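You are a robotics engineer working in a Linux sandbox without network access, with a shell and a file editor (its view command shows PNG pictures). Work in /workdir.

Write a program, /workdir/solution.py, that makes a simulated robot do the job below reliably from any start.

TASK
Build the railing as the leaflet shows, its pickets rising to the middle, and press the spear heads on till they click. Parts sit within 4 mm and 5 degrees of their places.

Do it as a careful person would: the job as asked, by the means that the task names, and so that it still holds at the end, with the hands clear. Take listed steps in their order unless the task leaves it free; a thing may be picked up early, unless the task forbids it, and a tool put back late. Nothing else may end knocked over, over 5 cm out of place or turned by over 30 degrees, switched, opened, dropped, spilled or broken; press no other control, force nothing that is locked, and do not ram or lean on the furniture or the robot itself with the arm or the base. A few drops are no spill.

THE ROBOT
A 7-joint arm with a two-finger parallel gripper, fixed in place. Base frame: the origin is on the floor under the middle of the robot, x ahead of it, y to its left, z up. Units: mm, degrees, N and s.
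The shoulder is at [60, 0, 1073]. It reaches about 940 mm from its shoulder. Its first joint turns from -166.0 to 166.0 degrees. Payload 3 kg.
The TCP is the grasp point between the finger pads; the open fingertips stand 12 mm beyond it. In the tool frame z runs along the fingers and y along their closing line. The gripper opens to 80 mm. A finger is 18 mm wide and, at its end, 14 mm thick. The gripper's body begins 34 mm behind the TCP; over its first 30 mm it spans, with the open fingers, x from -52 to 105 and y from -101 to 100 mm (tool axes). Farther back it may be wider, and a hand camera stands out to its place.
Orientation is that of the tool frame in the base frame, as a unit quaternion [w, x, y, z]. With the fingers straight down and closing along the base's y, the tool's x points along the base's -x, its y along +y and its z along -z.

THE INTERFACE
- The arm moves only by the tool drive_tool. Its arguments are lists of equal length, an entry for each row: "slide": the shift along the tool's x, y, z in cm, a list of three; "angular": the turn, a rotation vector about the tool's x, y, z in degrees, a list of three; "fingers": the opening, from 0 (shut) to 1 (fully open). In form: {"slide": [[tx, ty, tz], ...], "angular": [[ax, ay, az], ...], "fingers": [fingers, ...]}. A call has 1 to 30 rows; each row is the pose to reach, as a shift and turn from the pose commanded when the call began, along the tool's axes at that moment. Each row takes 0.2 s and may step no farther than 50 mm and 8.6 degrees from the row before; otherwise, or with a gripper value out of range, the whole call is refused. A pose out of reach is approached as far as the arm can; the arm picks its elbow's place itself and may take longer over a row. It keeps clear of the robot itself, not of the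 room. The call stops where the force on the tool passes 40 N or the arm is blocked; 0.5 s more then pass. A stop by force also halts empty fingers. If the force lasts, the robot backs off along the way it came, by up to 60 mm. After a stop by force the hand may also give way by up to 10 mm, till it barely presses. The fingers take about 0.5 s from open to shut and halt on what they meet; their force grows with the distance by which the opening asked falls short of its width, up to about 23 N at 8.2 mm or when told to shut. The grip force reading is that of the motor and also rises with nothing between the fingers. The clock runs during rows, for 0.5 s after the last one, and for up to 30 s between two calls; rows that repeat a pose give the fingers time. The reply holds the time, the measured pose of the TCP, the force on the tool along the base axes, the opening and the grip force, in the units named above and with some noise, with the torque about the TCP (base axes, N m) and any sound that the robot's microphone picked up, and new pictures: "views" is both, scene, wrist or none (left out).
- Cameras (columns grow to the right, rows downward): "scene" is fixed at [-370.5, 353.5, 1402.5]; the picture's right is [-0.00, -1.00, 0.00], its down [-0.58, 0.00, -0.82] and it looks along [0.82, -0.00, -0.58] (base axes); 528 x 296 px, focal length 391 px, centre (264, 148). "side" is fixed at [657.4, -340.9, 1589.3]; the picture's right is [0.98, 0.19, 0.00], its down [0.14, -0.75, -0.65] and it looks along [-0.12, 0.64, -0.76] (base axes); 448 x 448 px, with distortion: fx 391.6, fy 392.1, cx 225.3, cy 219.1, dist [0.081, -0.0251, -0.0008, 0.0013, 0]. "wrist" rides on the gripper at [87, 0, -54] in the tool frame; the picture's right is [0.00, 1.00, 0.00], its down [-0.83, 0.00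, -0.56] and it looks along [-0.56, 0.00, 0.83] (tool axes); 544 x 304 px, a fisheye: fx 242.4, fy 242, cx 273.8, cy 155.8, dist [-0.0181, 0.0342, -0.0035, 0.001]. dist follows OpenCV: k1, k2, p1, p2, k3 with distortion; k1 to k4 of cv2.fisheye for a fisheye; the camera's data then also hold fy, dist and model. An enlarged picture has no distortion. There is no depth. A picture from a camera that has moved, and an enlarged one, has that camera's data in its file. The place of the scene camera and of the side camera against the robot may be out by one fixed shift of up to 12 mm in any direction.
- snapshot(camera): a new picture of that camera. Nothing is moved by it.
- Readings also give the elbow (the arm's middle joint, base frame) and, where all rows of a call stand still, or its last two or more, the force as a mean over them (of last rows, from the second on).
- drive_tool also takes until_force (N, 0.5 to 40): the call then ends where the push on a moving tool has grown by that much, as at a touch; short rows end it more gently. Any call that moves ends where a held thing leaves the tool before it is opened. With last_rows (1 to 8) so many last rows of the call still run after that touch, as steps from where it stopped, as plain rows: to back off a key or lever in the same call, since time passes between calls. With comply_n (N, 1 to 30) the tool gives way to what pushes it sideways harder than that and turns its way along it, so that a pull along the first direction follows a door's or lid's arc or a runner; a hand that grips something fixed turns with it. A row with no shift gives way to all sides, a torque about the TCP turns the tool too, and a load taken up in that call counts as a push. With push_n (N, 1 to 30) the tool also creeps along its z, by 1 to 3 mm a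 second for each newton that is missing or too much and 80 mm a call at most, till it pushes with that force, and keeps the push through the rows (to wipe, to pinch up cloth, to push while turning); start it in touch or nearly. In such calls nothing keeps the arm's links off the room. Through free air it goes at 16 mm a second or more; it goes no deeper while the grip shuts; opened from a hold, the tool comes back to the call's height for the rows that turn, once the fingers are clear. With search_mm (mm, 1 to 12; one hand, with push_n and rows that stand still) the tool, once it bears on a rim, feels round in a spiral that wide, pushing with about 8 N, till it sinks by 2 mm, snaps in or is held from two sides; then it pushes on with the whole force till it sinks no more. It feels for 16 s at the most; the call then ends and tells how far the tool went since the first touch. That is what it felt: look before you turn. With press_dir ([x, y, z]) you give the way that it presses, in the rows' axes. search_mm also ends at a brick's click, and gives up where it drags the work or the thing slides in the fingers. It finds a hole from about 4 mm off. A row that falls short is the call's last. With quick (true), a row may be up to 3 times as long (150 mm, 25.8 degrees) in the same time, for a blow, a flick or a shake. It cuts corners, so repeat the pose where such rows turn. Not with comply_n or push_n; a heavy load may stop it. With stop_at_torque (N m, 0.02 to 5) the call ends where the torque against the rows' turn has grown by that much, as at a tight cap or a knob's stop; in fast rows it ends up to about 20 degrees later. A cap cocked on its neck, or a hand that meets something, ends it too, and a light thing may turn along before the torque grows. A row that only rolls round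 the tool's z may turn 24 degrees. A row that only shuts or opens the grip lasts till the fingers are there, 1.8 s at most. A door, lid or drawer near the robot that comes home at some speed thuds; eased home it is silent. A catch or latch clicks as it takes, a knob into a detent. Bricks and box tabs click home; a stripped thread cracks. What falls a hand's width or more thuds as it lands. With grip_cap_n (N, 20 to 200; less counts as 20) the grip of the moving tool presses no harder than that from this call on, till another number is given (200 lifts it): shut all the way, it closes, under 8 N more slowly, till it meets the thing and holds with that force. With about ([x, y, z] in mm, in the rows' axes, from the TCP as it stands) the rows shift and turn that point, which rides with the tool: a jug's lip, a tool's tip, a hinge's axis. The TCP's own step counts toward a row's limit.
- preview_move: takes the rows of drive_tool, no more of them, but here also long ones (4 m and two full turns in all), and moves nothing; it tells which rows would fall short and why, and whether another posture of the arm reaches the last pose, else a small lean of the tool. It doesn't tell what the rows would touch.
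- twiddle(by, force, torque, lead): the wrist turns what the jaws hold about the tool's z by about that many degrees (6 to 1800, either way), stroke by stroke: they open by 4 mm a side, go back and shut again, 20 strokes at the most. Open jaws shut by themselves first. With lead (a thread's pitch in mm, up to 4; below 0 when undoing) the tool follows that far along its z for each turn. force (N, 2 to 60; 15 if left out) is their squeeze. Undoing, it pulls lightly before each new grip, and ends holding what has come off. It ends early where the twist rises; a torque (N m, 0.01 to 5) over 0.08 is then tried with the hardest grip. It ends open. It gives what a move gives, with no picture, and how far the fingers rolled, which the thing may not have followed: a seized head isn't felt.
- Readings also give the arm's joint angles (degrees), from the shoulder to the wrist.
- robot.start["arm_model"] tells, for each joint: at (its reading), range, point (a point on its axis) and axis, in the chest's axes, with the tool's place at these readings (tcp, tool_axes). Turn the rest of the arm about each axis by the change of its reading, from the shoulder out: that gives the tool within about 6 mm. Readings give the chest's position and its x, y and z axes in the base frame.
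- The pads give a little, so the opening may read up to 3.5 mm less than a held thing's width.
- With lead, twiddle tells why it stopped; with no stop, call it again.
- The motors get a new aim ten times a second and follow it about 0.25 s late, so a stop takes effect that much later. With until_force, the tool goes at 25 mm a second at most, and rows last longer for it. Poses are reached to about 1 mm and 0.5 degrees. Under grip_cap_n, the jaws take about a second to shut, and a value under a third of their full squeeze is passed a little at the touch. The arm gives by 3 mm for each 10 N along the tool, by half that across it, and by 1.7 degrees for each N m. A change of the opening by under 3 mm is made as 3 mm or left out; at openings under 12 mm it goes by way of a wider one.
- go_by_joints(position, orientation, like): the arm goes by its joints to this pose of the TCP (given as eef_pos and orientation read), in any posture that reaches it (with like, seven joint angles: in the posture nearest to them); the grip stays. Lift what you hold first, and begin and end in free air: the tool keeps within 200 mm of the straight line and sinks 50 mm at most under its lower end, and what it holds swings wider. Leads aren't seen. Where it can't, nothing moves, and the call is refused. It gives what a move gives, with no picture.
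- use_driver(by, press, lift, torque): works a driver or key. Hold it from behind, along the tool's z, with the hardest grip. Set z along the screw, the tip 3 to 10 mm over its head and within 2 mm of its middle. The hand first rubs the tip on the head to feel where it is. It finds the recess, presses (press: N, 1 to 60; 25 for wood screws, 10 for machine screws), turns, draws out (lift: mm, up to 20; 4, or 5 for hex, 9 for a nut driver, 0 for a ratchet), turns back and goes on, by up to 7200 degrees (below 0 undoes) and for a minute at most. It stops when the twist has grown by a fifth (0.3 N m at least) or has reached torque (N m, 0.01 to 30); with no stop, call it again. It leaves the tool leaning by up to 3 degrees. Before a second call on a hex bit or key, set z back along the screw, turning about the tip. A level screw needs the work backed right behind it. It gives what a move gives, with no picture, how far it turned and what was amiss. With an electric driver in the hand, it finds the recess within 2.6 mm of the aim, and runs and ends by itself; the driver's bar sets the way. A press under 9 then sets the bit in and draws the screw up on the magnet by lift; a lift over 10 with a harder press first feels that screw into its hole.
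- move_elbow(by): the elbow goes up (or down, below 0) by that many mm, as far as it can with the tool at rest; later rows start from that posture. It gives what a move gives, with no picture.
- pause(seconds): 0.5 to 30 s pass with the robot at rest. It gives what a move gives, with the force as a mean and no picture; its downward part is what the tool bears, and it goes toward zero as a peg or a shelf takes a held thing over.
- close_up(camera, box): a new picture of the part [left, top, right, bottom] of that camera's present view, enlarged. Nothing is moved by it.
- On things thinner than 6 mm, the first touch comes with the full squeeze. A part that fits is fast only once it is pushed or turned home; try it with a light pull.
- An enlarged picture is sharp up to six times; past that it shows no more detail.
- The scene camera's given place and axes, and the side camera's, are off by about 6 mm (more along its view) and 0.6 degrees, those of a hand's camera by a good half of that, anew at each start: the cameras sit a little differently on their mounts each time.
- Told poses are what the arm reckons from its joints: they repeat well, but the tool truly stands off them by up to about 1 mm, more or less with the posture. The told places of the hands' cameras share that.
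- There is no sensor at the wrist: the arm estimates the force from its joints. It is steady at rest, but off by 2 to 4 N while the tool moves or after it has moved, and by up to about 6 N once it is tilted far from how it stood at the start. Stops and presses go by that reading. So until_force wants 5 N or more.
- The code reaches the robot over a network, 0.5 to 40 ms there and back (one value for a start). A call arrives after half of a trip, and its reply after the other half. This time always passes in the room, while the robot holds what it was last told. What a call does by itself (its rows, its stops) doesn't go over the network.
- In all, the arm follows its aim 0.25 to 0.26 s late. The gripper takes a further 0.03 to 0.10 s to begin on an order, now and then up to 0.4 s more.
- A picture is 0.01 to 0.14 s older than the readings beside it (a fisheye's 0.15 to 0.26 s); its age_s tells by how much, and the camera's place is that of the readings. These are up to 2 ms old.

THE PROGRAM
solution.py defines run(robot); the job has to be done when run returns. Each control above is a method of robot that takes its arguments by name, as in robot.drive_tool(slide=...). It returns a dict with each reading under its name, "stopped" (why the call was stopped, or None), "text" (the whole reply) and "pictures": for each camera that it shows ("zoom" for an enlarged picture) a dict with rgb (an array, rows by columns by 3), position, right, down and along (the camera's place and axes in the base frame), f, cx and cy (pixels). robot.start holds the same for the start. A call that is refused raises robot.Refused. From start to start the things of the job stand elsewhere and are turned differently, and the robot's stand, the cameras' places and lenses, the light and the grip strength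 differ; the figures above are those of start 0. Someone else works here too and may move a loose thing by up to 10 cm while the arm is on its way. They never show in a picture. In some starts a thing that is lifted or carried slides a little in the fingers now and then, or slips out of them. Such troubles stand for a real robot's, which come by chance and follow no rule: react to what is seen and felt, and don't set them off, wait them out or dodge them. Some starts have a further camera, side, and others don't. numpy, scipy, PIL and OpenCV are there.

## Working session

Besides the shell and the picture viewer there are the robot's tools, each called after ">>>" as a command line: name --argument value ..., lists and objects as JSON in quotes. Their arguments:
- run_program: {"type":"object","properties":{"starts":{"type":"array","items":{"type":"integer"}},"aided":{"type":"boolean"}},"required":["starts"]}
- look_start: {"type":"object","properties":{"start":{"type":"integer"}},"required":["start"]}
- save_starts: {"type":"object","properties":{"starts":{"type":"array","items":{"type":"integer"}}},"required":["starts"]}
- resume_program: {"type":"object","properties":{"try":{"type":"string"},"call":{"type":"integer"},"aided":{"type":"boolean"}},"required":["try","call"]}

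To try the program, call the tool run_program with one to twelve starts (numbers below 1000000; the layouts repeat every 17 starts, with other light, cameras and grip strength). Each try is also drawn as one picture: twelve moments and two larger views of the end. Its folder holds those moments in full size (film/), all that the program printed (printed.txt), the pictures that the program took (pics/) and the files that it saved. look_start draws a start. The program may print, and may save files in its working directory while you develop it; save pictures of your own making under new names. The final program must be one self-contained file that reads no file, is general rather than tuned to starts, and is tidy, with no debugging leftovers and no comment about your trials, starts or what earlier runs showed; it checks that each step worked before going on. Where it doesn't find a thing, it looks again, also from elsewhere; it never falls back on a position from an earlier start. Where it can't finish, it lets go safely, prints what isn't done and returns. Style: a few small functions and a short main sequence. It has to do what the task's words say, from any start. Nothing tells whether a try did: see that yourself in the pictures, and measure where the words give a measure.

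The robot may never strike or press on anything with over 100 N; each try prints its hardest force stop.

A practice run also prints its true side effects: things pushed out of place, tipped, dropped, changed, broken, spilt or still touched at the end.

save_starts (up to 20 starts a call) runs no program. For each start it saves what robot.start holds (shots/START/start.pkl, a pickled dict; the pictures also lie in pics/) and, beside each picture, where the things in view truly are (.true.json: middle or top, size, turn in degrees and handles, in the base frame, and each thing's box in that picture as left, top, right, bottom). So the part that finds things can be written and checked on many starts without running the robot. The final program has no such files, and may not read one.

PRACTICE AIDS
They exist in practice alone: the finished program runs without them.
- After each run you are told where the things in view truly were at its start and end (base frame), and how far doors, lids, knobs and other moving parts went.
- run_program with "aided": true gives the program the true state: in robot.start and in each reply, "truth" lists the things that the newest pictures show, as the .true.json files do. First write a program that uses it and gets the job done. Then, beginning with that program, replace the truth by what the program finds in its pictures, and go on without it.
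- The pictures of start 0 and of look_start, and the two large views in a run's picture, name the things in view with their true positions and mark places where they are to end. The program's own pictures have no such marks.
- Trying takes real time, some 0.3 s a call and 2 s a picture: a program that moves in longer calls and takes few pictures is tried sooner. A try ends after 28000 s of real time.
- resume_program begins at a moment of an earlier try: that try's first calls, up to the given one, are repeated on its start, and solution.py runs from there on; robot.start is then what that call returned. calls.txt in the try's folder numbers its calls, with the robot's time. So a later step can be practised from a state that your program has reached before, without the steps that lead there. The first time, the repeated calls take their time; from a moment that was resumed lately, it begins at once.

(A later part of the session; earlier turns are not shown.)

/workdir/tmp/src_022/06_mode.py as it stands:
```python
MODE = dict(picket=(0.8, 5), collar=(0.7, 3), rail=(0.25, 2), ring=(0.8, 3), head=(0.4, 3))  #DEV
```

View /workdir/tmp/a.png

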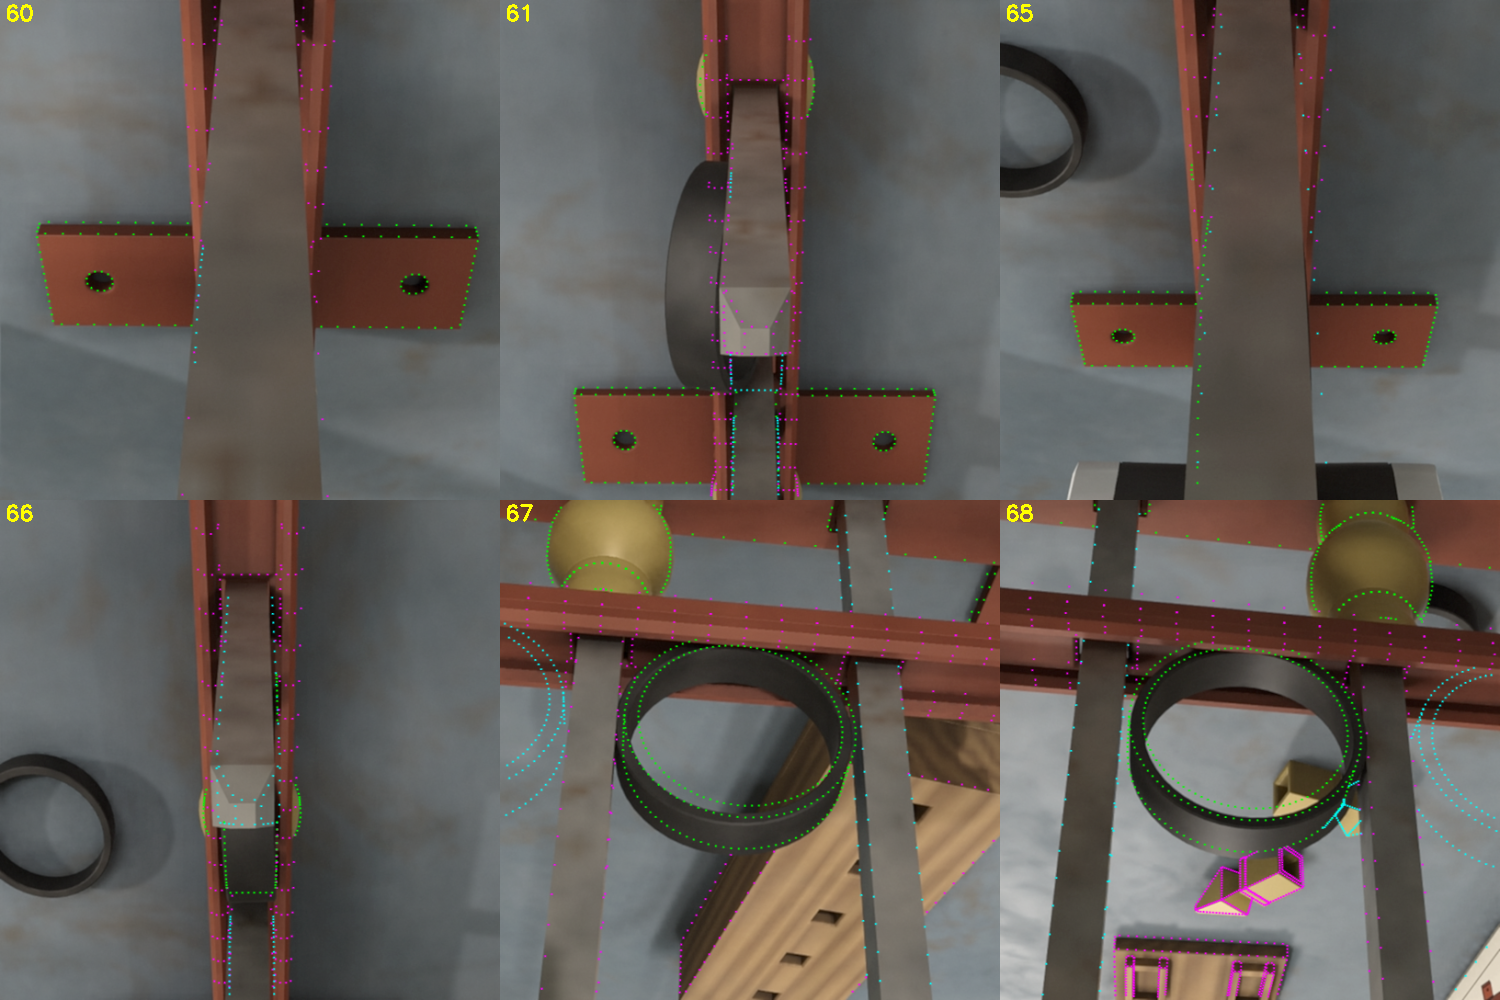

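```bash
cd /workdir; wc -l src/*.py; cat src/06_mode.py; cat src/60_work.py
```

```text
   64 src/00_head.py
   34 src/05_dev.py
    1 src/06_mode.py
   92 src/10_shape.py
   75 src/20_parts.py
   95 src/25_hand.py
  343 src/30_vision.py
  243 src/35_table.py
   81 src/40_chain.py
  196 src/45_plan.py
   89 src/50_arm.py
   17 src/55_survey.py
  494 src/60_work.py
   18 src/70_dev.py
 1842 total
MODE = dict(groove=(1.0, 4))  #DEV
# ---------------------------------------------------------------- the arm among the things

class Trouble(Exception):
    """A step did not work out."""


class Work:
    """The arm at its table, what is known of the things there, and the one that it holds."""

    def __init__(self, robot):
        self.arm, self.table, self.base, self.things = Arm(robot), None, None, []
        self.held, self.hold, self.width = None, None, 0.0        # hold is the tool's pose in the held thing's axes
        self.origin = None        # the lane by which it was taken
        ARMS.append(self)  #DEV

    def others(self, thing=None):
        return [other for other in self.things if other not in (thing, self.held)]

    def loose(self, kind):
        return [thing for thing in self.things if thing.kind is kind and not thing.place]

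    def built(self):
        return [thing for thing in self.things if thing.place]

    def room(self, things=None):
        return Room(self.arm.chain, self.table, self.others() if things is None else things)

    def forget(self, thing):
        self.things.remove(thing)
        if thing is self.held:
            self.held = None
        elif not thing.place:
            self.table.failed.append(thing)

    def lose(self, thing, how):
        self.forget(thing)
        raise Trouble(f"a {thing.kind.name} {how}")

    def check_grip(self):
        if self.held and self.arm.gap < self.width / 2:
            self.lose(self.held, "slipped out of the fingers")

    def go(self, q):
        """Takes the arm to a posture: straight up till it is clear, then by a free way."""
        arm, room, opening = self.arm, self.room(), round(self.arm.gap)
        held = (self.held.kind.shape, inverse(self.hold)) if self.held else None
        up = room.lift(arm.T, opening, 13, held)
        if up > 0:
            arm.move(shift(z=up + 1) @ arm.T, step=12, until_force=15)
        way = room.route(arm.q, q, opening, held)
        if way is None:
            raise Trouble("there is no free way for the arm")
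        for posture in way:
            if posture is way[-1]: inject(self, q=posture)  #DEV
            arrived = arm.swing(posture)
            self.check_grip()
            if not arrived:
                raise Trouble("the arm was stopped on its way")

    def views_of(self, things, from_here=True):
        """Yields views of some things: from where the arm stands, then from other sides."""
        corners = np.vstack([thing.corners for thing in things])
        if from_here:
            yield self.arm.look(surround(corners, 14))
        points = np.vstack([carry(T, shape.points[::1 + len(shape.points) // 60]) for shape, T in things])
        for q in viewpoints(self.room(), points, self.others()):
            self.go(q)
            yield self.arm.look(surround(corners, 25))

    def base_in(self, views):
        """The pose of the bottom rail as the views show it, or None."""
        base, others = self.base, [thing for thing in self.things if thing is not self.base]
        T, support = fit(views, BASE, base.T, base.T, (1.5, 1.5, 0.5, 0.03, 0.03, 0.4), others)
        log('  base', support, apart(base.T, T))  #DEV
        return T if support > SEEN else None

    def move_base(self, T):
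        """Notes a new pose of the bottom rail, and so of all that is built on it."""
        self.base.T, self.table.centre[2] = T, T[2, 3]
        for thing in self.built():
            thing.T = thing.place.T


def surround(points, margin):
    """The points, and more that lie so far from them."""
    return np.vstack([points + margin * way for way in (*np.eye(3), *-np.eye(3))])


# ---------------------------------------------------------------- looking over the table

def get_bearings(work):
    """Looks the table over, sets the camera right by the finger pads and the bottom rail, and takes stock."""
    arm = work.arm
    arm.move(shift(z=arm.chain.shoulder[2] + 150 - arm.T[2, 3]) @ arm.T, opening=80)
    for turn in (0, 9, -9):
        views, pad_views = [arm.look() for q in lookouts(arm, turn) if arm.swing(q)], []
        for opening in (30, 80):
            arm.fingers(opening)
            pad_views.append(arm.look(carry(arm.T, box(-25, 25, -opening / 2 - 25, opening / 2 + 25, -15, 20))))
        found = first_sight(views, pad_views, work_point(arm))
        if found:
            arm.lens, work.table, work.base = found
            arm.table_tint, work.things = work.table.tint, [work.base]
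            take_stock(views, work.table, work.things, fallen=False)
            note_things(work)  #DEV
            return
    raise Trouble("the bottom rail was not found")


def survey(work, turn, places):
    """Looks the table over again: forgets what is not where it was, and finds what is missing, also in the places."""
    views, base = [], work.base
    work.go(work.arm.q)
    work.arm.fingers(80)
    for q in lookouts(work.arm, turn):
        work.go(q)
        views.append(work.arm.look())
    for thing in [thing for thing in work.others(base) if not thing.place]:
        if measure(views, thing.kind, thing.T, work.others(thing), 2)[1] < least_support(thing.kind):
            work.things.remove(thing)
    if work.base_in(views) is None:
        loose = [thing for thing in work.others(base) if not thing.place]
        for found in find(views, work.table, BASE, loose, 1, fallen=False):
            work.move_base(min(found.T @ BASE.turns, key=lambda T: length(apart(base.T, T)[3:])))
    for thing in [Thing(place.kind, place.T, place) for place in places]:
        if missing(thing.kind, work.things) and sits(work, thing, views, base.T):
            work.things.append(thing)
            if amiss(work, [thing], False):
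                work.things.remove(thing)
    take_stock(views, work.table, work.things, fallen=True)
    note_things(work)  #DEV


def examine(work, thing):
    """Measures a fallen thing in close views from several sides, and forgets it if they do not show it."""
    kind, others, views = thing.kind, work.others(thing), list(work.views_of([thing], from_here=False))
    thing.doubtful = False
    if not views:
        return
    below = np.array([*thing.middle[:2], work.table.centre[2]])
    fits = refits(views, kind, thing.T, others)
    fits += askew(views, work.table, kind, others, 1, below, kind.shape.radius + 80)
    thing.T, support = max(fits, key=lambda entry: entry[1])
    log('  found close', kind.name, np.array([support for _, support in fits]), thing.middle, np.degrees(np.arccos(thing.T[2, 2] * .99999)), truly(kind, thing.T))  #DEV
    if support < (SEEN if kind is CHANNEL else SEEN + 0.12):
        work.forget(thing)
    elif kind in PICKETS:
        ends = thing.T, thing.T @ shift(z=kind.shape.high[2]) @ FLIPPED
        log('  tips', [tip_shown(views, kind, T, others) for T in ends])  #DEV
        thing.T = max(ends, key=lambda T: tip_shown(views, kind, T, others))


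def locate(work, thing):
    """Measures a resting thing closely; tells whether it lay as it was thought to."""
    kind, was = thing.kind, thing.T
    either_way = kind is SPEAR and was[2, 2] < 0.5
    sliding = either_way or kind in (CHANNEL, FLAT)
    for count, view in enumerate(work.views_of([thing])):
        fits = [measure([view], kind, T, work.others(thing), 8, sliding) for T in both_ways(kind, was)[:1 + either_way]]
        T, support = max(fits, key=lambda entry: entry[1])
        log('  locate', kind.name, support, apart(was, T), truly(kind, T))  #DEV
        if support > SEEN:
            thing.T = min(T @ kind.turns, key=lambda T: length(apart(was, T)[3:]))
            return count == 0 and alike(was, thing.T)
    work.lose(thing, "is not where it was")


def alike(A, B):
    off = apart(A, B)
    return length(off[:3]) < 4 and length(off[3:]) < 4


def sits(work, thing, views, base):
    """Whether the views show a part in its place on the bottom rail, which they show at base."""
    kind, goal, others = thing.kind, base @ thing.place.own, work.others(thing)
    T, support = fit(views, kind, goal, level(goal, kind), (2, 2, 2, 2, 2, 2), others, 2.5)
    share = colour_share(views, kind, T, others, [other for other in others if other.kind.colour == kind.colour])
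    off = length(carry(T, kind.shape.middle) - carry(goal, kind.shape.middle))
    log('  sits', kind.name, support, apart(goal, T), 'share', share, truly(kind, T))  #DEV
    return support > (0.3 if kind is RING else SEEN) and share > 0.45 and off < 3.5


def amiss(work, things, from_here):
    """Those of some parts of the railing that no view shows in their places."""
    for view in work.views_of(things, from_here):
        base = work.base_in([view])
        things = [thing for thing in things if not sits(work, thing, [view], work.base.T if base is None else base)]
        if not things:
            break
    return things


# ---------------------------------------------------------------- taking and leaving things

def close_on(work, thing, lane):
    """Comes down the lane on a thing and shuts the fingers on it; returns the pose from which it came."""
    arm, grip = work.arm, lane.grip
    tool = thing.T @ lane.hold
    tool = shift(z=work.room(work.others(thing)).lift(tool, grip.opening)) @ tool
    above = shift(z=arm.T[2, 3] - tool[2, 3]) @ tool
    arm.move(above, opening=grip.opening, rests=2)
    reached = arm.move(tool, until_force=8, step=10) or length(apart(arm.T, tool)[:3]) < 2.5
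    if reached:
        arm.fingers(0)
    if not (reached and max(grip.width - 4.5, grip.width / 2) < arm.gap < grip.width + 2.5):
        arm.fingers(grip.opening)
        arm.move(above, step=15)
        grip.cost += 0.5
        work.lose(thing, "was missed by the fingers")
    return above


def turn_free(work, thing):
    """Turns a lying part that no grip suits, by shutting the fingers on it at a slant; tells whether it could."""
    kind, room = thing.kind, work.room(work.others(thing))

    def turned(tool):
        slant = wrap(heading(tool[:3, 1]) - heading(level(thing.T, kind)[:3, 1]), 180)
        return shift(*tool[:3, 3]) @ spin("z", slant) @ shift(*-tool[:3, 3]) @ thing.T

    for _ in range(3):
        picks = [lane for lane in lanes(room, Place(kind, thing.T), SLANTING.get(kind, ())).values()
                 if not clash(kind, turned(thing.T @ lane.hold), work.others(thing), 0)]
        if not picks:
            return False
        lane = min(picks, key=lambda lane: lane.cost)
        log('TURN FREE', kind.name, SLANTING[kind].index(lane.grip), lane.cost, apart(thing.T, turned(thing.T @ lane.hold)))  #DEV
        work.go(lane.q)
        if locate(work, thing):
            break
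    above = close_on(work, thing, lane)
    thing.T = turned(work.arm.T)
    work.arm.fingers(lane.grip.width + 11)
    work.arm.move(above, step=15)
    work.arm.fingers(80)
    return True


def take(work, thing, lane):
    """Grips a thing and lifts it up the lane."""
    arm, grip, above = work.arm, lane.grip, close_on(work, thing, lane)
    work.held, work.hold, work.width = thing, inverse(thing.T) @ arm.T, grip.width
    work.origin = lane._replace(place=Place(thing.kind, thing.T), hold=work.hold)
    inject(work, tool=above)  #DEV
    arm.move(shift(z=lane.place.rise + 10) @ arm.T, step=8)
    arm.move(above, step=15)
    work.check_grip()


def aim(work, place):
    """Looks at the held thing over its place: measures how it is held, and where the bottom rail is."""
    arm, thing = work.arm, work.held
    thing.T = arm.T @ inverse(work.hold)
    mouth = carry(place.T, thing.kind.shape.corners) + (0, 0, place.rise)
    view = arm.look(surround(np.vstack([thing.corners, mouth, mouth - (0, 0, 30)]), 25))
    work.check_grip()
    span = np.array([8, 0.3, 8, 0.2, 0.1 if thing.kind is RING else 6, 0.2])
    T, support = search([view], thing.kind, arm.T @ inverse(work.hold), arm.T, span, work.others())
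    log('  held', thing.kind.name, support, apart(work.hold, inverse(T) @ arm.T), truly(thing.kind, T))  #DEV
    if support < SEEN:
        raise Trouble(f"a {thing.kind.name} has shifted in the fingers")
    thing.T, work.hold = T, inverse(T) @ arm.T
    base = work.base_in([view]) if place.base else None
    if base is not None:
        work.move_base(work.base.T @ nudge(apart(work.base.T, base) / 2))
    elif place.base and place.kind in PICKETS and view.holds(view.pixels(place.T, (0, 0, place.rise)), 60):
        raise Trouble("the bottom rail is not where it was")


def centre_on_groove(work, place):
    """Moves a ring that hangs just over the channel rail to the middle of its groove, and lets the hand settle."""
    arm, channel = work.arm, next(thing for thing in work.built() if thing.kind is CHANNEL)
    view = arm.look(surround(carry(place.T, RING.shape.corners), 12))
    work.held.T = arm.T @ inverse(work.hold)
    groove = shifted_by_rims(view, channel.T, [thing for thing in work.things if thing is not channel])
    log('  groove', apart(channel.T, groove)[1], 'ring', apart(groove, work.held.T)[1], 'tilt', work.held.T[2, 2], truly(RING, work.held.T))  #DEV
    for _ in range(4):
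        aside = apart(groove, arm.measured @ inverse(work.hold))[1]
        if abs(aside) > 0.4:
            arm.move(shift(*-aside * groove[:3, 1]) @ arm.T, rests=9)
    if DROPS.get('groove') and DROPS['groove'].pop(0): arm.move(shift(*DROPS['rng'].choice([-4, 4]) * groove[:3, 1]) @ arm.T, rests=3); log('INJECT groove')  #DEV


def lower(work, place, aside):
    """Lowers the held thing into its place as far as there is room for the hand; tells whether it went."""
    arm, tool = work.arm, place.T @ work.hold
    low = work.room().lift(tool, round(work.width) + 11)
    log('  lower', place.kind.name, 'low', low, 'rise', place.rise)  #DEV
    entered = max(low, place.rise - 8)
    arm.move(shift(*aside, place.rise + 6) @ tool, rests=1)
    free = arm.move(shift(*aside, entered) @ tool, step=2, until_force=8)
    if place.kind is SPEAR and place.base:
        arm.sounds = ""
        if free:
            arm.move(shift(z=-8) @ tool, step=2, until_force=22)
        return "snap" in arm.sounds
    if free and entered > low:
        arm.move(shift(z=low) @ tool, step=10, until_force=8)
    if place.kind is RING and place.base:
        centre_on_groove(work, place)
    return not place.base or arm.T[2, 3] - tool[2, 3] < max(low + 3, place.slack)


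def let_go(work, lane):
    """Opens the fingers and draws the hand up the lane."""
    arm, thing = work.arm, work.held
    arm.fingers(round(work.width) + 11)
    work.held, thing.T, thing.place = None, lane.place.T, lane.place if lane.place.base else None
    arm.move(shift(z=max(lane.top, arm.T[2, 3] - (thing.T @ work.hold)[2, 3])) @ thing.T @ work.hold, step=20)
    arm.fingers(80)


def leave(work, lane):
    """Brings the held thing by the lane to its place, and lets go of it there."""
    arm, place = work.arm, lane.place
    for _ in range(3):
        work.go(lane.q)
        aim(work, place)
        if alike(work.hold, lane.hold):
            break
        lane = next(iter(lanes(work.room(), place, [Grip(work.hold, work.width)]).values()), None)
        if lane is None:
            raise Trouble(f"a {place.kind.name} is held so that it cannot be put in its place")
        work.hold = lane.hold
    for aside in [(0, 0)] * 2 + [carry(spin("z", 60 * k), (2.5, 0, 0))[:2] for k in (0, 3, 1, 4, 2, 5)]:
        arm.move(shift(z=place.rise + 12) @ place.T @ work.hold, step=15)
        aim(work, place)
        went = lower(work, place, aside)
        work.check_grip()
        if went:
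            return let_go(work, lane)
    raise Trouble(f"a {place.kind.name} does not go into its place")


def put_back(work):
    """Lays the held thing down where it was taken from, however it now sits in the fingers."""
    arm, lane = work.arm, work.origin
    log('PUT BACK')  #DEV
    work.go(lane.q)
    work.hold, tool = lane.hold, lane.place.T @ lane.hold
    arm.move(shift(z=lane.top) @ tool)
    arm.move(tool, step=6, until_force=8)
    let_go(work, lane)
    lane.grip.cost += 0.5


def transfer(work, thing, onward):
    """Takes a thing with one of the grips that have a lane onward, and leaves it where that lane ends."""
    for _ in range(3):
        picks = ways_to(work, thing, onward)
        if not picks:
            raise Trouble(f"a {thing.kind.name} cannot be gripped where it is")
        lane = min(picks.values(), key=lambda lane: lane.cost + onward[lane.grip].cost)
        log('transfer', thing.kind.name, 'grip', GRIPS[thing.kind].index(lane.grip), lane.cost, onward[lane.grip].cost, 'tops', lane.top, onward[lane.grip].top, 'goal' if onward[lane.grip].place.base else 'halt', onward[lane.grip].place.own[:3, 3])  #DEV
        work.go(lane.q)
        if locate(work, thing):
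            break
    take(work, thing, lane)
    work.hold = onward[lane.grip].hold @ inverse(lane.hold) @ work.hold
    leave(work, onward[lane.grip])


def ways_to(work, thing, grips, others=None):
    """The lanes by which a resting thing can be taken with these grips."""
    place = Place(thing.kind, thing.T, 30 if thing.kind in PICKETS else 10)
    return lanes(work.room(work.others(thing) if others is None else others), place, grips)


# ---------------------------------------------------------------- building

def choose(work, places):
    """A loose part and the lanes that lead it to one of the places, far ones first, if need be by way of a halt."""
    for place in sorted(places, key=lambda place: -length((place.T[:3, 3] - work.arm.chain.shoulder)[:2])):
        grips, parts = GRIPS[place.kind], work.loose(place.kind)
        onward = lanes(work.room(), place, grips[:1] if place.kind is RING else grips) if parts else {}
        for detour in (False, True) if onward else ():
            onward = by_way_of_halts(work.room(), place.kind, grips, onward) if detour else onward
            costs = [(lane.cost + onward[grip].cost, thing) for thing in parts
                     for grip, lane in ways_to(work, thing, onward).items()]
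            if costs:
                return min(costs, key=lambda entry: entry[0])[1], onward
    return None, None


def free_one(work, places):
    """Turns one of the parts for these places so that it can be gripped, or else has them all sought anew."""
    parts = [thing for kind in dict.fromkeys(place.kind for place in places) for thing in work.loose(kind)]
    if not any(turn_free(work, thing) for thing in parts):
        for thing in parts:
            work.forget(thing)
        raise Trouble(f"no {places[0].kind.name} is in sight and within reach")


def shut_in(work, steps):
    """The loose parts that are in the railing's way, or could not be gripped once it has grown as far as their step."""
    found, built = [], []
    railing = [Thing(place.kind, place.T) for places in steps for place in open_places(work, places)]
    for places in steps:
        built += [Thing(place.kind, place.T) for place in open_places(work, places)]
        for thing in [thing for kind in dict.fromkeys(place.kind for place in places) for thing in work.loose(kind)]:
            skin = carry(thing.T, thing.kind.shape.skin)
            others = [other for other in work.others(thing) if other.place or other.kind not in PICKETS]
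            if (any(shape.gap(carry(inverse(T), skin)).min() < 8 for shape, T in railing)
                    or thing.kind not in PICKETS and not ways_to(work, thing, GRIPS[thing.kind], others + built)):
                found.append(thing)
    return found


def bring_forward(work, thing, steps):
    """Moves a part to where the finished railing leaves it in reach; tells whether that could be done now."""
    grips = list(ways_to(work, thing, GRIPS[thing.kind]))
    room = work.room(work.others(thing) + [Thing(place.kind, place.T) for places in steps for place in places])
    found = [lane for halt in (halts(room, thing.kind) if grips else ()) for lane in lanes(room, halt, grips).values()]
    if found:
        transfer(work, thing, cheapest(found))
    return bool(found)


def open_places(work, places):
    return [place for place in places if not any(thing.place is place for thing in work.things)]


def advance(work, places):
    """Brings one more part towards its place, and checks it there; after the last of a step, checks them all."""
    thing, onward = choose(work, open_places(work, places))
    if thing is None:
        return free_one(work, open_places(work, places))
    transfer(work, thing, onward)
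    wrong = amiss(work, [thing], True) if thing.place else []
    if not wrong and not open_places(work, places):
        wrong = amiss(work, [thing for thing in work.things if thing.place in places], False)
    if wrong:
        work.lose(wrong[0], "does not sit in its place")


def recover(work, turn, places):
    """Frees the hand, and finds out how everything lies."""
    if work.held:
        put_back(work)
    survey(work, turn, places)
    for thing in [thing for thing in work.things if thing.doubtful]:
        examine(work, thing)


def build(work, steps):
    """Carries out the steps in their order, and goes on after a trouble as long as there are not too many."""
    early, troubles, unsure = shut_in(work, steps), 0, False
    for _ in range(90):
        places = next((places for places in steps if open_places(work, places)), None)
        if places is None:
            return
        try:
            if unsure:
                recover(work, 9 * (troubles % 3 - 1), open_places(work, places))
                early, unsure = shut_in(work, steps), False
            else:
                early = [thing for thing in early
                         if thing in work.loose(thing.kind) and not bring_forward(work, thing, steps)]
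                advance(work, places)
        except Trouble as trouble:
            troubles, unsure = troubles + 1, True
            log('TROUBLE', trouble)  #DEV
            if too_many(work, trouble): raise  #DEV
            if troubles > 15:
                raise
    raise Trouble("the work is not getting on")


def stand_clear(work):
    """Puts back what is still held, and takes the hand well away."""
    try:
        if work.held:
            put_back(work)
        work.go(lookouts(work.arm)[2])
    except (Trouble, work.arm.robot.Refused) as trouble:
        print(f"The hand could not be taken away: {trouble}.")


def run(robot):
    robot = Spy(robot)  #DEV
    work, steps = Work(robot), []
    try:
        get_bearings(work)
        plan_drops(work)  #DEV
        steps = design(work.base)
        build(work, steps)
        for thing in amiss(work, work.built(), False):
            print(f"Not confirmed: a {thing.kind.name} was not seen in its place at the end.")
    except (Trouble, robot.Refused) as trouble:
        left = [place.kind.name for places in steps for place in open_places(work, places)]
        print(f"Stopped because {trouble}. Not done: {', '.join(left) or 'the railing'}.")
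    if work.table:
        stand_clear(work)
    log('end', work.arm.reply['clock'], time.process_time())  #DEV
```

```bash
cd /workdir; cat src/45_plan.py
```

```text
# ---------------------------------------------------------------- planning

class Room:
    """The space that the table, some things on it and the wall behind it leave to the arm."""

    def __init__(self, chain, table, things):
        self.chain, self.table, self.top = chain, table, table.centre[2]
        clouds = [(carry(T, shape.skin), 13 * (shape is LEAFLET.shape)) for shape, T in things]
        sides = [table.T @ turn @ shift(table.half[k % 2] + 50) for k, turn in enumerate(QUARTERS)]
        back = max(sides, key=lambda side: side[:3, 0] @ (table.centre - chain.shoulder))
        clouds += [(carry(back, np.mgrid[:1, -700:700:30, :700:30].reshape(3, -1).T), 15)]
        self.points = np.vstack([points for points, _ in clouds])
        self.berths = np.concatenate([np.full(len(points), berth) for points, berth in clouds])
        self.tree, self.cells = KDTree(self.points), {}

    def lift(self, tool, opening, margin=0.0, held=None):
        """How far the hand, and what it holds (shape, pose in the tool), must be raised to be free from there up."""
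        bodies = [(fingers(opening), tool, 1.3), (PALM, tool, 3.0), (FITTINGS, tool, 3.0)]
        cell = tuple(np.round(tool[:2, 3] / 50) * 50)
        if cell not in self.cells:
            around = length(self.points[:, :2] - cell) < 270
            self.cells[cell] = np.float32([*self.points[around].T, self.berths[around]])
        lift = 0.0
        for shape, T, least in bodies + ([(held[0], tool @ held[1], 0.0)] if held else []):
            corners, keep = carry(T, shape.corners), least + margin
            (x0, y0, z0), (x1, y1, _) = (corners.min(0) - keep).tolist(), (corners.max(0) + keep).tolist()
            x, y, z, berth = self.cells[cell]
            below = (x + berth > x0) & (x - berth < x1) & (y + berth > y0) & (y - berth < y1)
            near = self.cells[cell][:, below & (z + berth > z0)]
            lift = max(lift, self.top - z0)
            if near.size:
                lift = max(lift, shape.lift_over(carry(inverse(T), near[:3].T), T[2, :3], near[3] + keep))
        return lift

    def arm_gap(self, q):
        """How far the arm keeps off everything, its own stand included, in each posture."""
        centres = self.chain.balls(q)
        distance, nearest = self.tree.query(centres, distance_upper_bound=200)
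        distance = np.minimum(distance - np.r_[self.berths, 0][nearest], centres[..., 2] - self.top)
        stand = length(centres[:, -5:, :2] - self.chain.shoulder[:2]).min(1) - 230
        return np.minimum((distance - self.chain.ball_radii).min(1), stand)

    def passable(self, a, b, opening, held):
        q = np.linspace(a, b, 2 + int(abs(b - a) @ (1, 1, 0.7, 0.7, 0.3, 0.4, 0.15) / 1.5))
        return self.arm_gap(q).min() > 2 and not any(self.lift(T, opening, 12, held) for T in self.chain.tools(q))

    def raised(self, q):
        """Postures that hold the tool higher and higher, drawn in where it would be out of reach."""
        tool = self.chain.tools(q[None])[0]
        inward = (self.chain.shoulder - tool[:3, 3])[:2]
        postures = [q]
        for up in (60, 130, 210, 300, 400):
            goals = np.array([shift(*inward / length(inward) * pull * up, up) @ tool for pull in (0, 0.2, 0.4, 0.7)])
            for ease in (0, 1500):
                found, reached = self.chain.solve(goals, [q] * 4, rounds=25, ease=ease)
                if reached.any():
                    postures.append(found[reached.argmax()])
                    break
        return postures

    def route(self, start, end, opening, held):
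        """The postures of the lowest free way from start to end, or None."""
        columns = self.raised(start), self.raised(end)

        @cache
        def climb(side, i):
            """The postures that lead up a column to its i-th, in as few hops as are free, or None."""
            q = columns[side][i]
            for k, foot in enumerate(columns[side][:i]):
                if climb(side, k) is not None and self.passable(foot + (q - foot) / 4, q, opening, held):
                    return climb(side, k) + [q]
            return None if i else []

        for i, j in sorted(np.ndindex(*map(len, columns)), key=sum):
            if None not in (climb(0, i), climb(1, j)) and self.passable(columns[0][i], columns[1][j], opening, held):
                return climb(0, i) + climb(1, j)[::-1] + [end]
        return None


class Place:
    """Where a thing is taken or left: on the table, or on the bottom rail and then in its axes.

    The thing comes down to it from rise above, and may be let go slack above it.
    """

    def __init__(self, kind, T, rise=0.0, slack=2.0, base=None):
        self.kind, self.own, self.rise, self.slack, self.base = kind, T, rise, slack, base

    @property
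    def T(self):
        return self.base.T @ self.own if self.base else self.own


# The hand comes down to place.T @ hold from top above it, where the arm has the posture q
Lane = namedtuple("Lane", "cost place grip hold top q")


def lanes(room, place, grips):
    """For each of the grips that can be used at a place, the best way to come down there."""
    chain, kind, drafts, goals = room.chain, place.kind, [], []
    for grip in grips:
        for hold in kind.turns @ grip.hold:
            tool = place.T @ hold
            low = room.lift(tool, grip.opening) if tool[2, 2] < 0.2 else np.inf
            if low <= place.slack:
                tight = sum(room.lift(shift(z=low) @ tool, grip.opening, margin) > 2 * margin for margin in (3, 8))
                top = max(place.rise + 45, 65, room.lift(tool, 80, 16, (kind.shape, inverse(hold))))
                cost = grip.cost + low / 60 + tight / 3 + 3 * abs(tool[2, 1])
                drafts.append(Lane(cost, place, grip, hold, top, None))
                goals += [[shift(z=up) @ tool for up in np.linspace(low, top, 3)]] * 3
    if not drafts:
        return {}
    goals = np.array(goals)
    q, works = chain.solve(goals[:, 0], chain.seeds(goals[::3, 0]).reshape(-1, 7))
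    costs = np.where(works, 0.0, np.inf)
    for stop in range(3):
        live = np.isfinite(costs)
        if live.any():
            q[live], works = chain.solve(goals[live, stop], q[live], rounds=12, ease=0)
            gap = room.arm_gap(q[live])
            costs[live] += np.where(works & (gap > 8), chain.strain(q[live])[0] / 3 + 3 / np.maximum(gap, 8), np.inf)
    return cheapest(drafts[i // 3]._replace(cost=drafts[i // 3].cost + costs[i], q=q[i])
                    for i in np.flatnonzero(np.isfinite(costs)))


def cheapest(found):
    """Of some lanes, the cheapest for each grip."""
    return {lane.grip: lane for lane in sorted(found, key=lambda lane: -lane.cost)}


def halts(room, kind):
    """Places on the table, in easy reach and far from everything, where a thing can be left to be gripped anew."""
    grid = carry(room.table.T, np.mgrid[-800:800:25, -800:800:25, :1].reshape(3, -1).T)
    grid = grid[room.table.inset(grid) > 50] * (1, 1, 0) + (0, 0, room.top)
    effort = abs(length((grid - room.chain.shoulder)[:, :2]) - 560) / 3
    clutter, places = KDTree(thinned(room.points[:, :2], 8)), []
    for rest in kind.halts:
        T = pose(room.table.T[:3, :3]) @ shift(*-carry(rest, kind.shape.middle)[:2]) @ rest
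        covered = grid[:, None] + thinned(carry(T, kind.shape.skin) * (1, 1, 0), 25)
        space = np.minimum(clutter.query(covered[..., :2])[0], room.table.inset(covered)).min(1)
        merit = np.where(space > 25, np.minimum(space, 110) - effort, -np.inf)
        for _ in range(2):
            if merit.max() > -np.inf:
                places.append(Place(kind, shift(*grid[merit.argmax()]) @ T))
                merit[length(grid - grid[merit.argmax()]) < 200] = -np.inf
    return places


def by_way_of_halts(room, kind, grips, onward):
    """Adds to the lanes onward (one for each grip) those to halts from which they can be reached."""
    stops = [lanes(room, place, grips) for place in halts(room, kind)]
    onward = dict(onward)
    for stop in stops + stops:
        rest = min((lane.cost + onward[grip].cost for grip, lane in stop.items() if grip in onward), default=np.inf)
        for grip, lane in stop.items():
            if lane.cost + rest + 2 < (onward[grip].cost if grip in onward else np.inf):
                onward[grip] = lane._replace(cost=lane.cost + rest + 2)
    return onward


def viewpoints(room, points, things):
    """Up to three postures, the best first, from which the camera shows most of the points, each from another side."""
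    chain, middle = room.chain, (points.min(0) + points.max(0)) / 2
    focus = carry(LENS @ spin("x", 8), (0, 0, 190 + 0.7 * length(np.ptp(points, axis=0))))
    tools = [hand_pose(middle, bearing, tilt) @ shift(*-focus)
             for bearing in range(0, 360, 20) for tilt in (-15, 10, 25)]
    tools = np.array([tool for tool in tools if room.lift(tool, 80, 20) == 0]).reshape(-1, 4, 4)
    q, works = chain.solve(tools, chain.seeds(tools)[:, 0])
    eyes = (tools @ LENS)[:, :3, 3]
    sides = (eyes - middle) / length(eyes - middle)[:, None]
    shown = np.array([unhidden(eye, points, things).sum() for eye in eyes])
    shown = shown / shown.max(initial=1)
    merit = np.where(works & (room.arm_gap(q) > 20), shown - abs(sides[:, 2] - 0.65) - chain.strain(q)[0] / 3, -np.inf)
    found = []
    while len(found) < 3 and merit.max(initial=-np.inf) > -np.inf:
        found.append(q[merit.argmax()])
        merit[sides @ sides[merit.argmax()] > 0.8] = -np.inf
    return found


def design(base):
    """The leaflet's steps after the bottom rail, each as the places of its parts."""
    row = [(kind, x, SEAT + kind.shape.high[2]) for kind, x in zip((SHORT, MEDIUM, LONG, MEDIUM, SHORT), HOLES)]
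    highest = SEAT + LONG.shape.high[2]
    channel = BEAM + 50        # its underside, on the collars
    ring = channel + 4.7 + 25.5
    flat = ring + 25.5 + 2.5
    return [[Place(kind, shift(x, 0, SEAT), BEAM - SEAT, 12, base) for kind, x, _ in row],
            [Place(COLLAR, shift(x, 0, BEAM + 25), top - BEAM, top - BEAM - 18, base) for _, x, top in row[::2]],
            [Place(CHANNEL, shift(z=channel), highest - channel, 100, base)],
            [Place(RING, shift(x + PITCH / 2, 0, ring) @ spin("x", 90), max(top, next_top) - ring + 12, 45, base)
             for (_, x, top), (_, _, next_top) in zip(row, row[1:])],
            [Place(FLAT, shift(z=flat), highest - flat + 2.5, 45, base)],
            [Place(SPEAR, shift(x, 0, top - 19), 19, 0, base) for _, x, top in row]]
```

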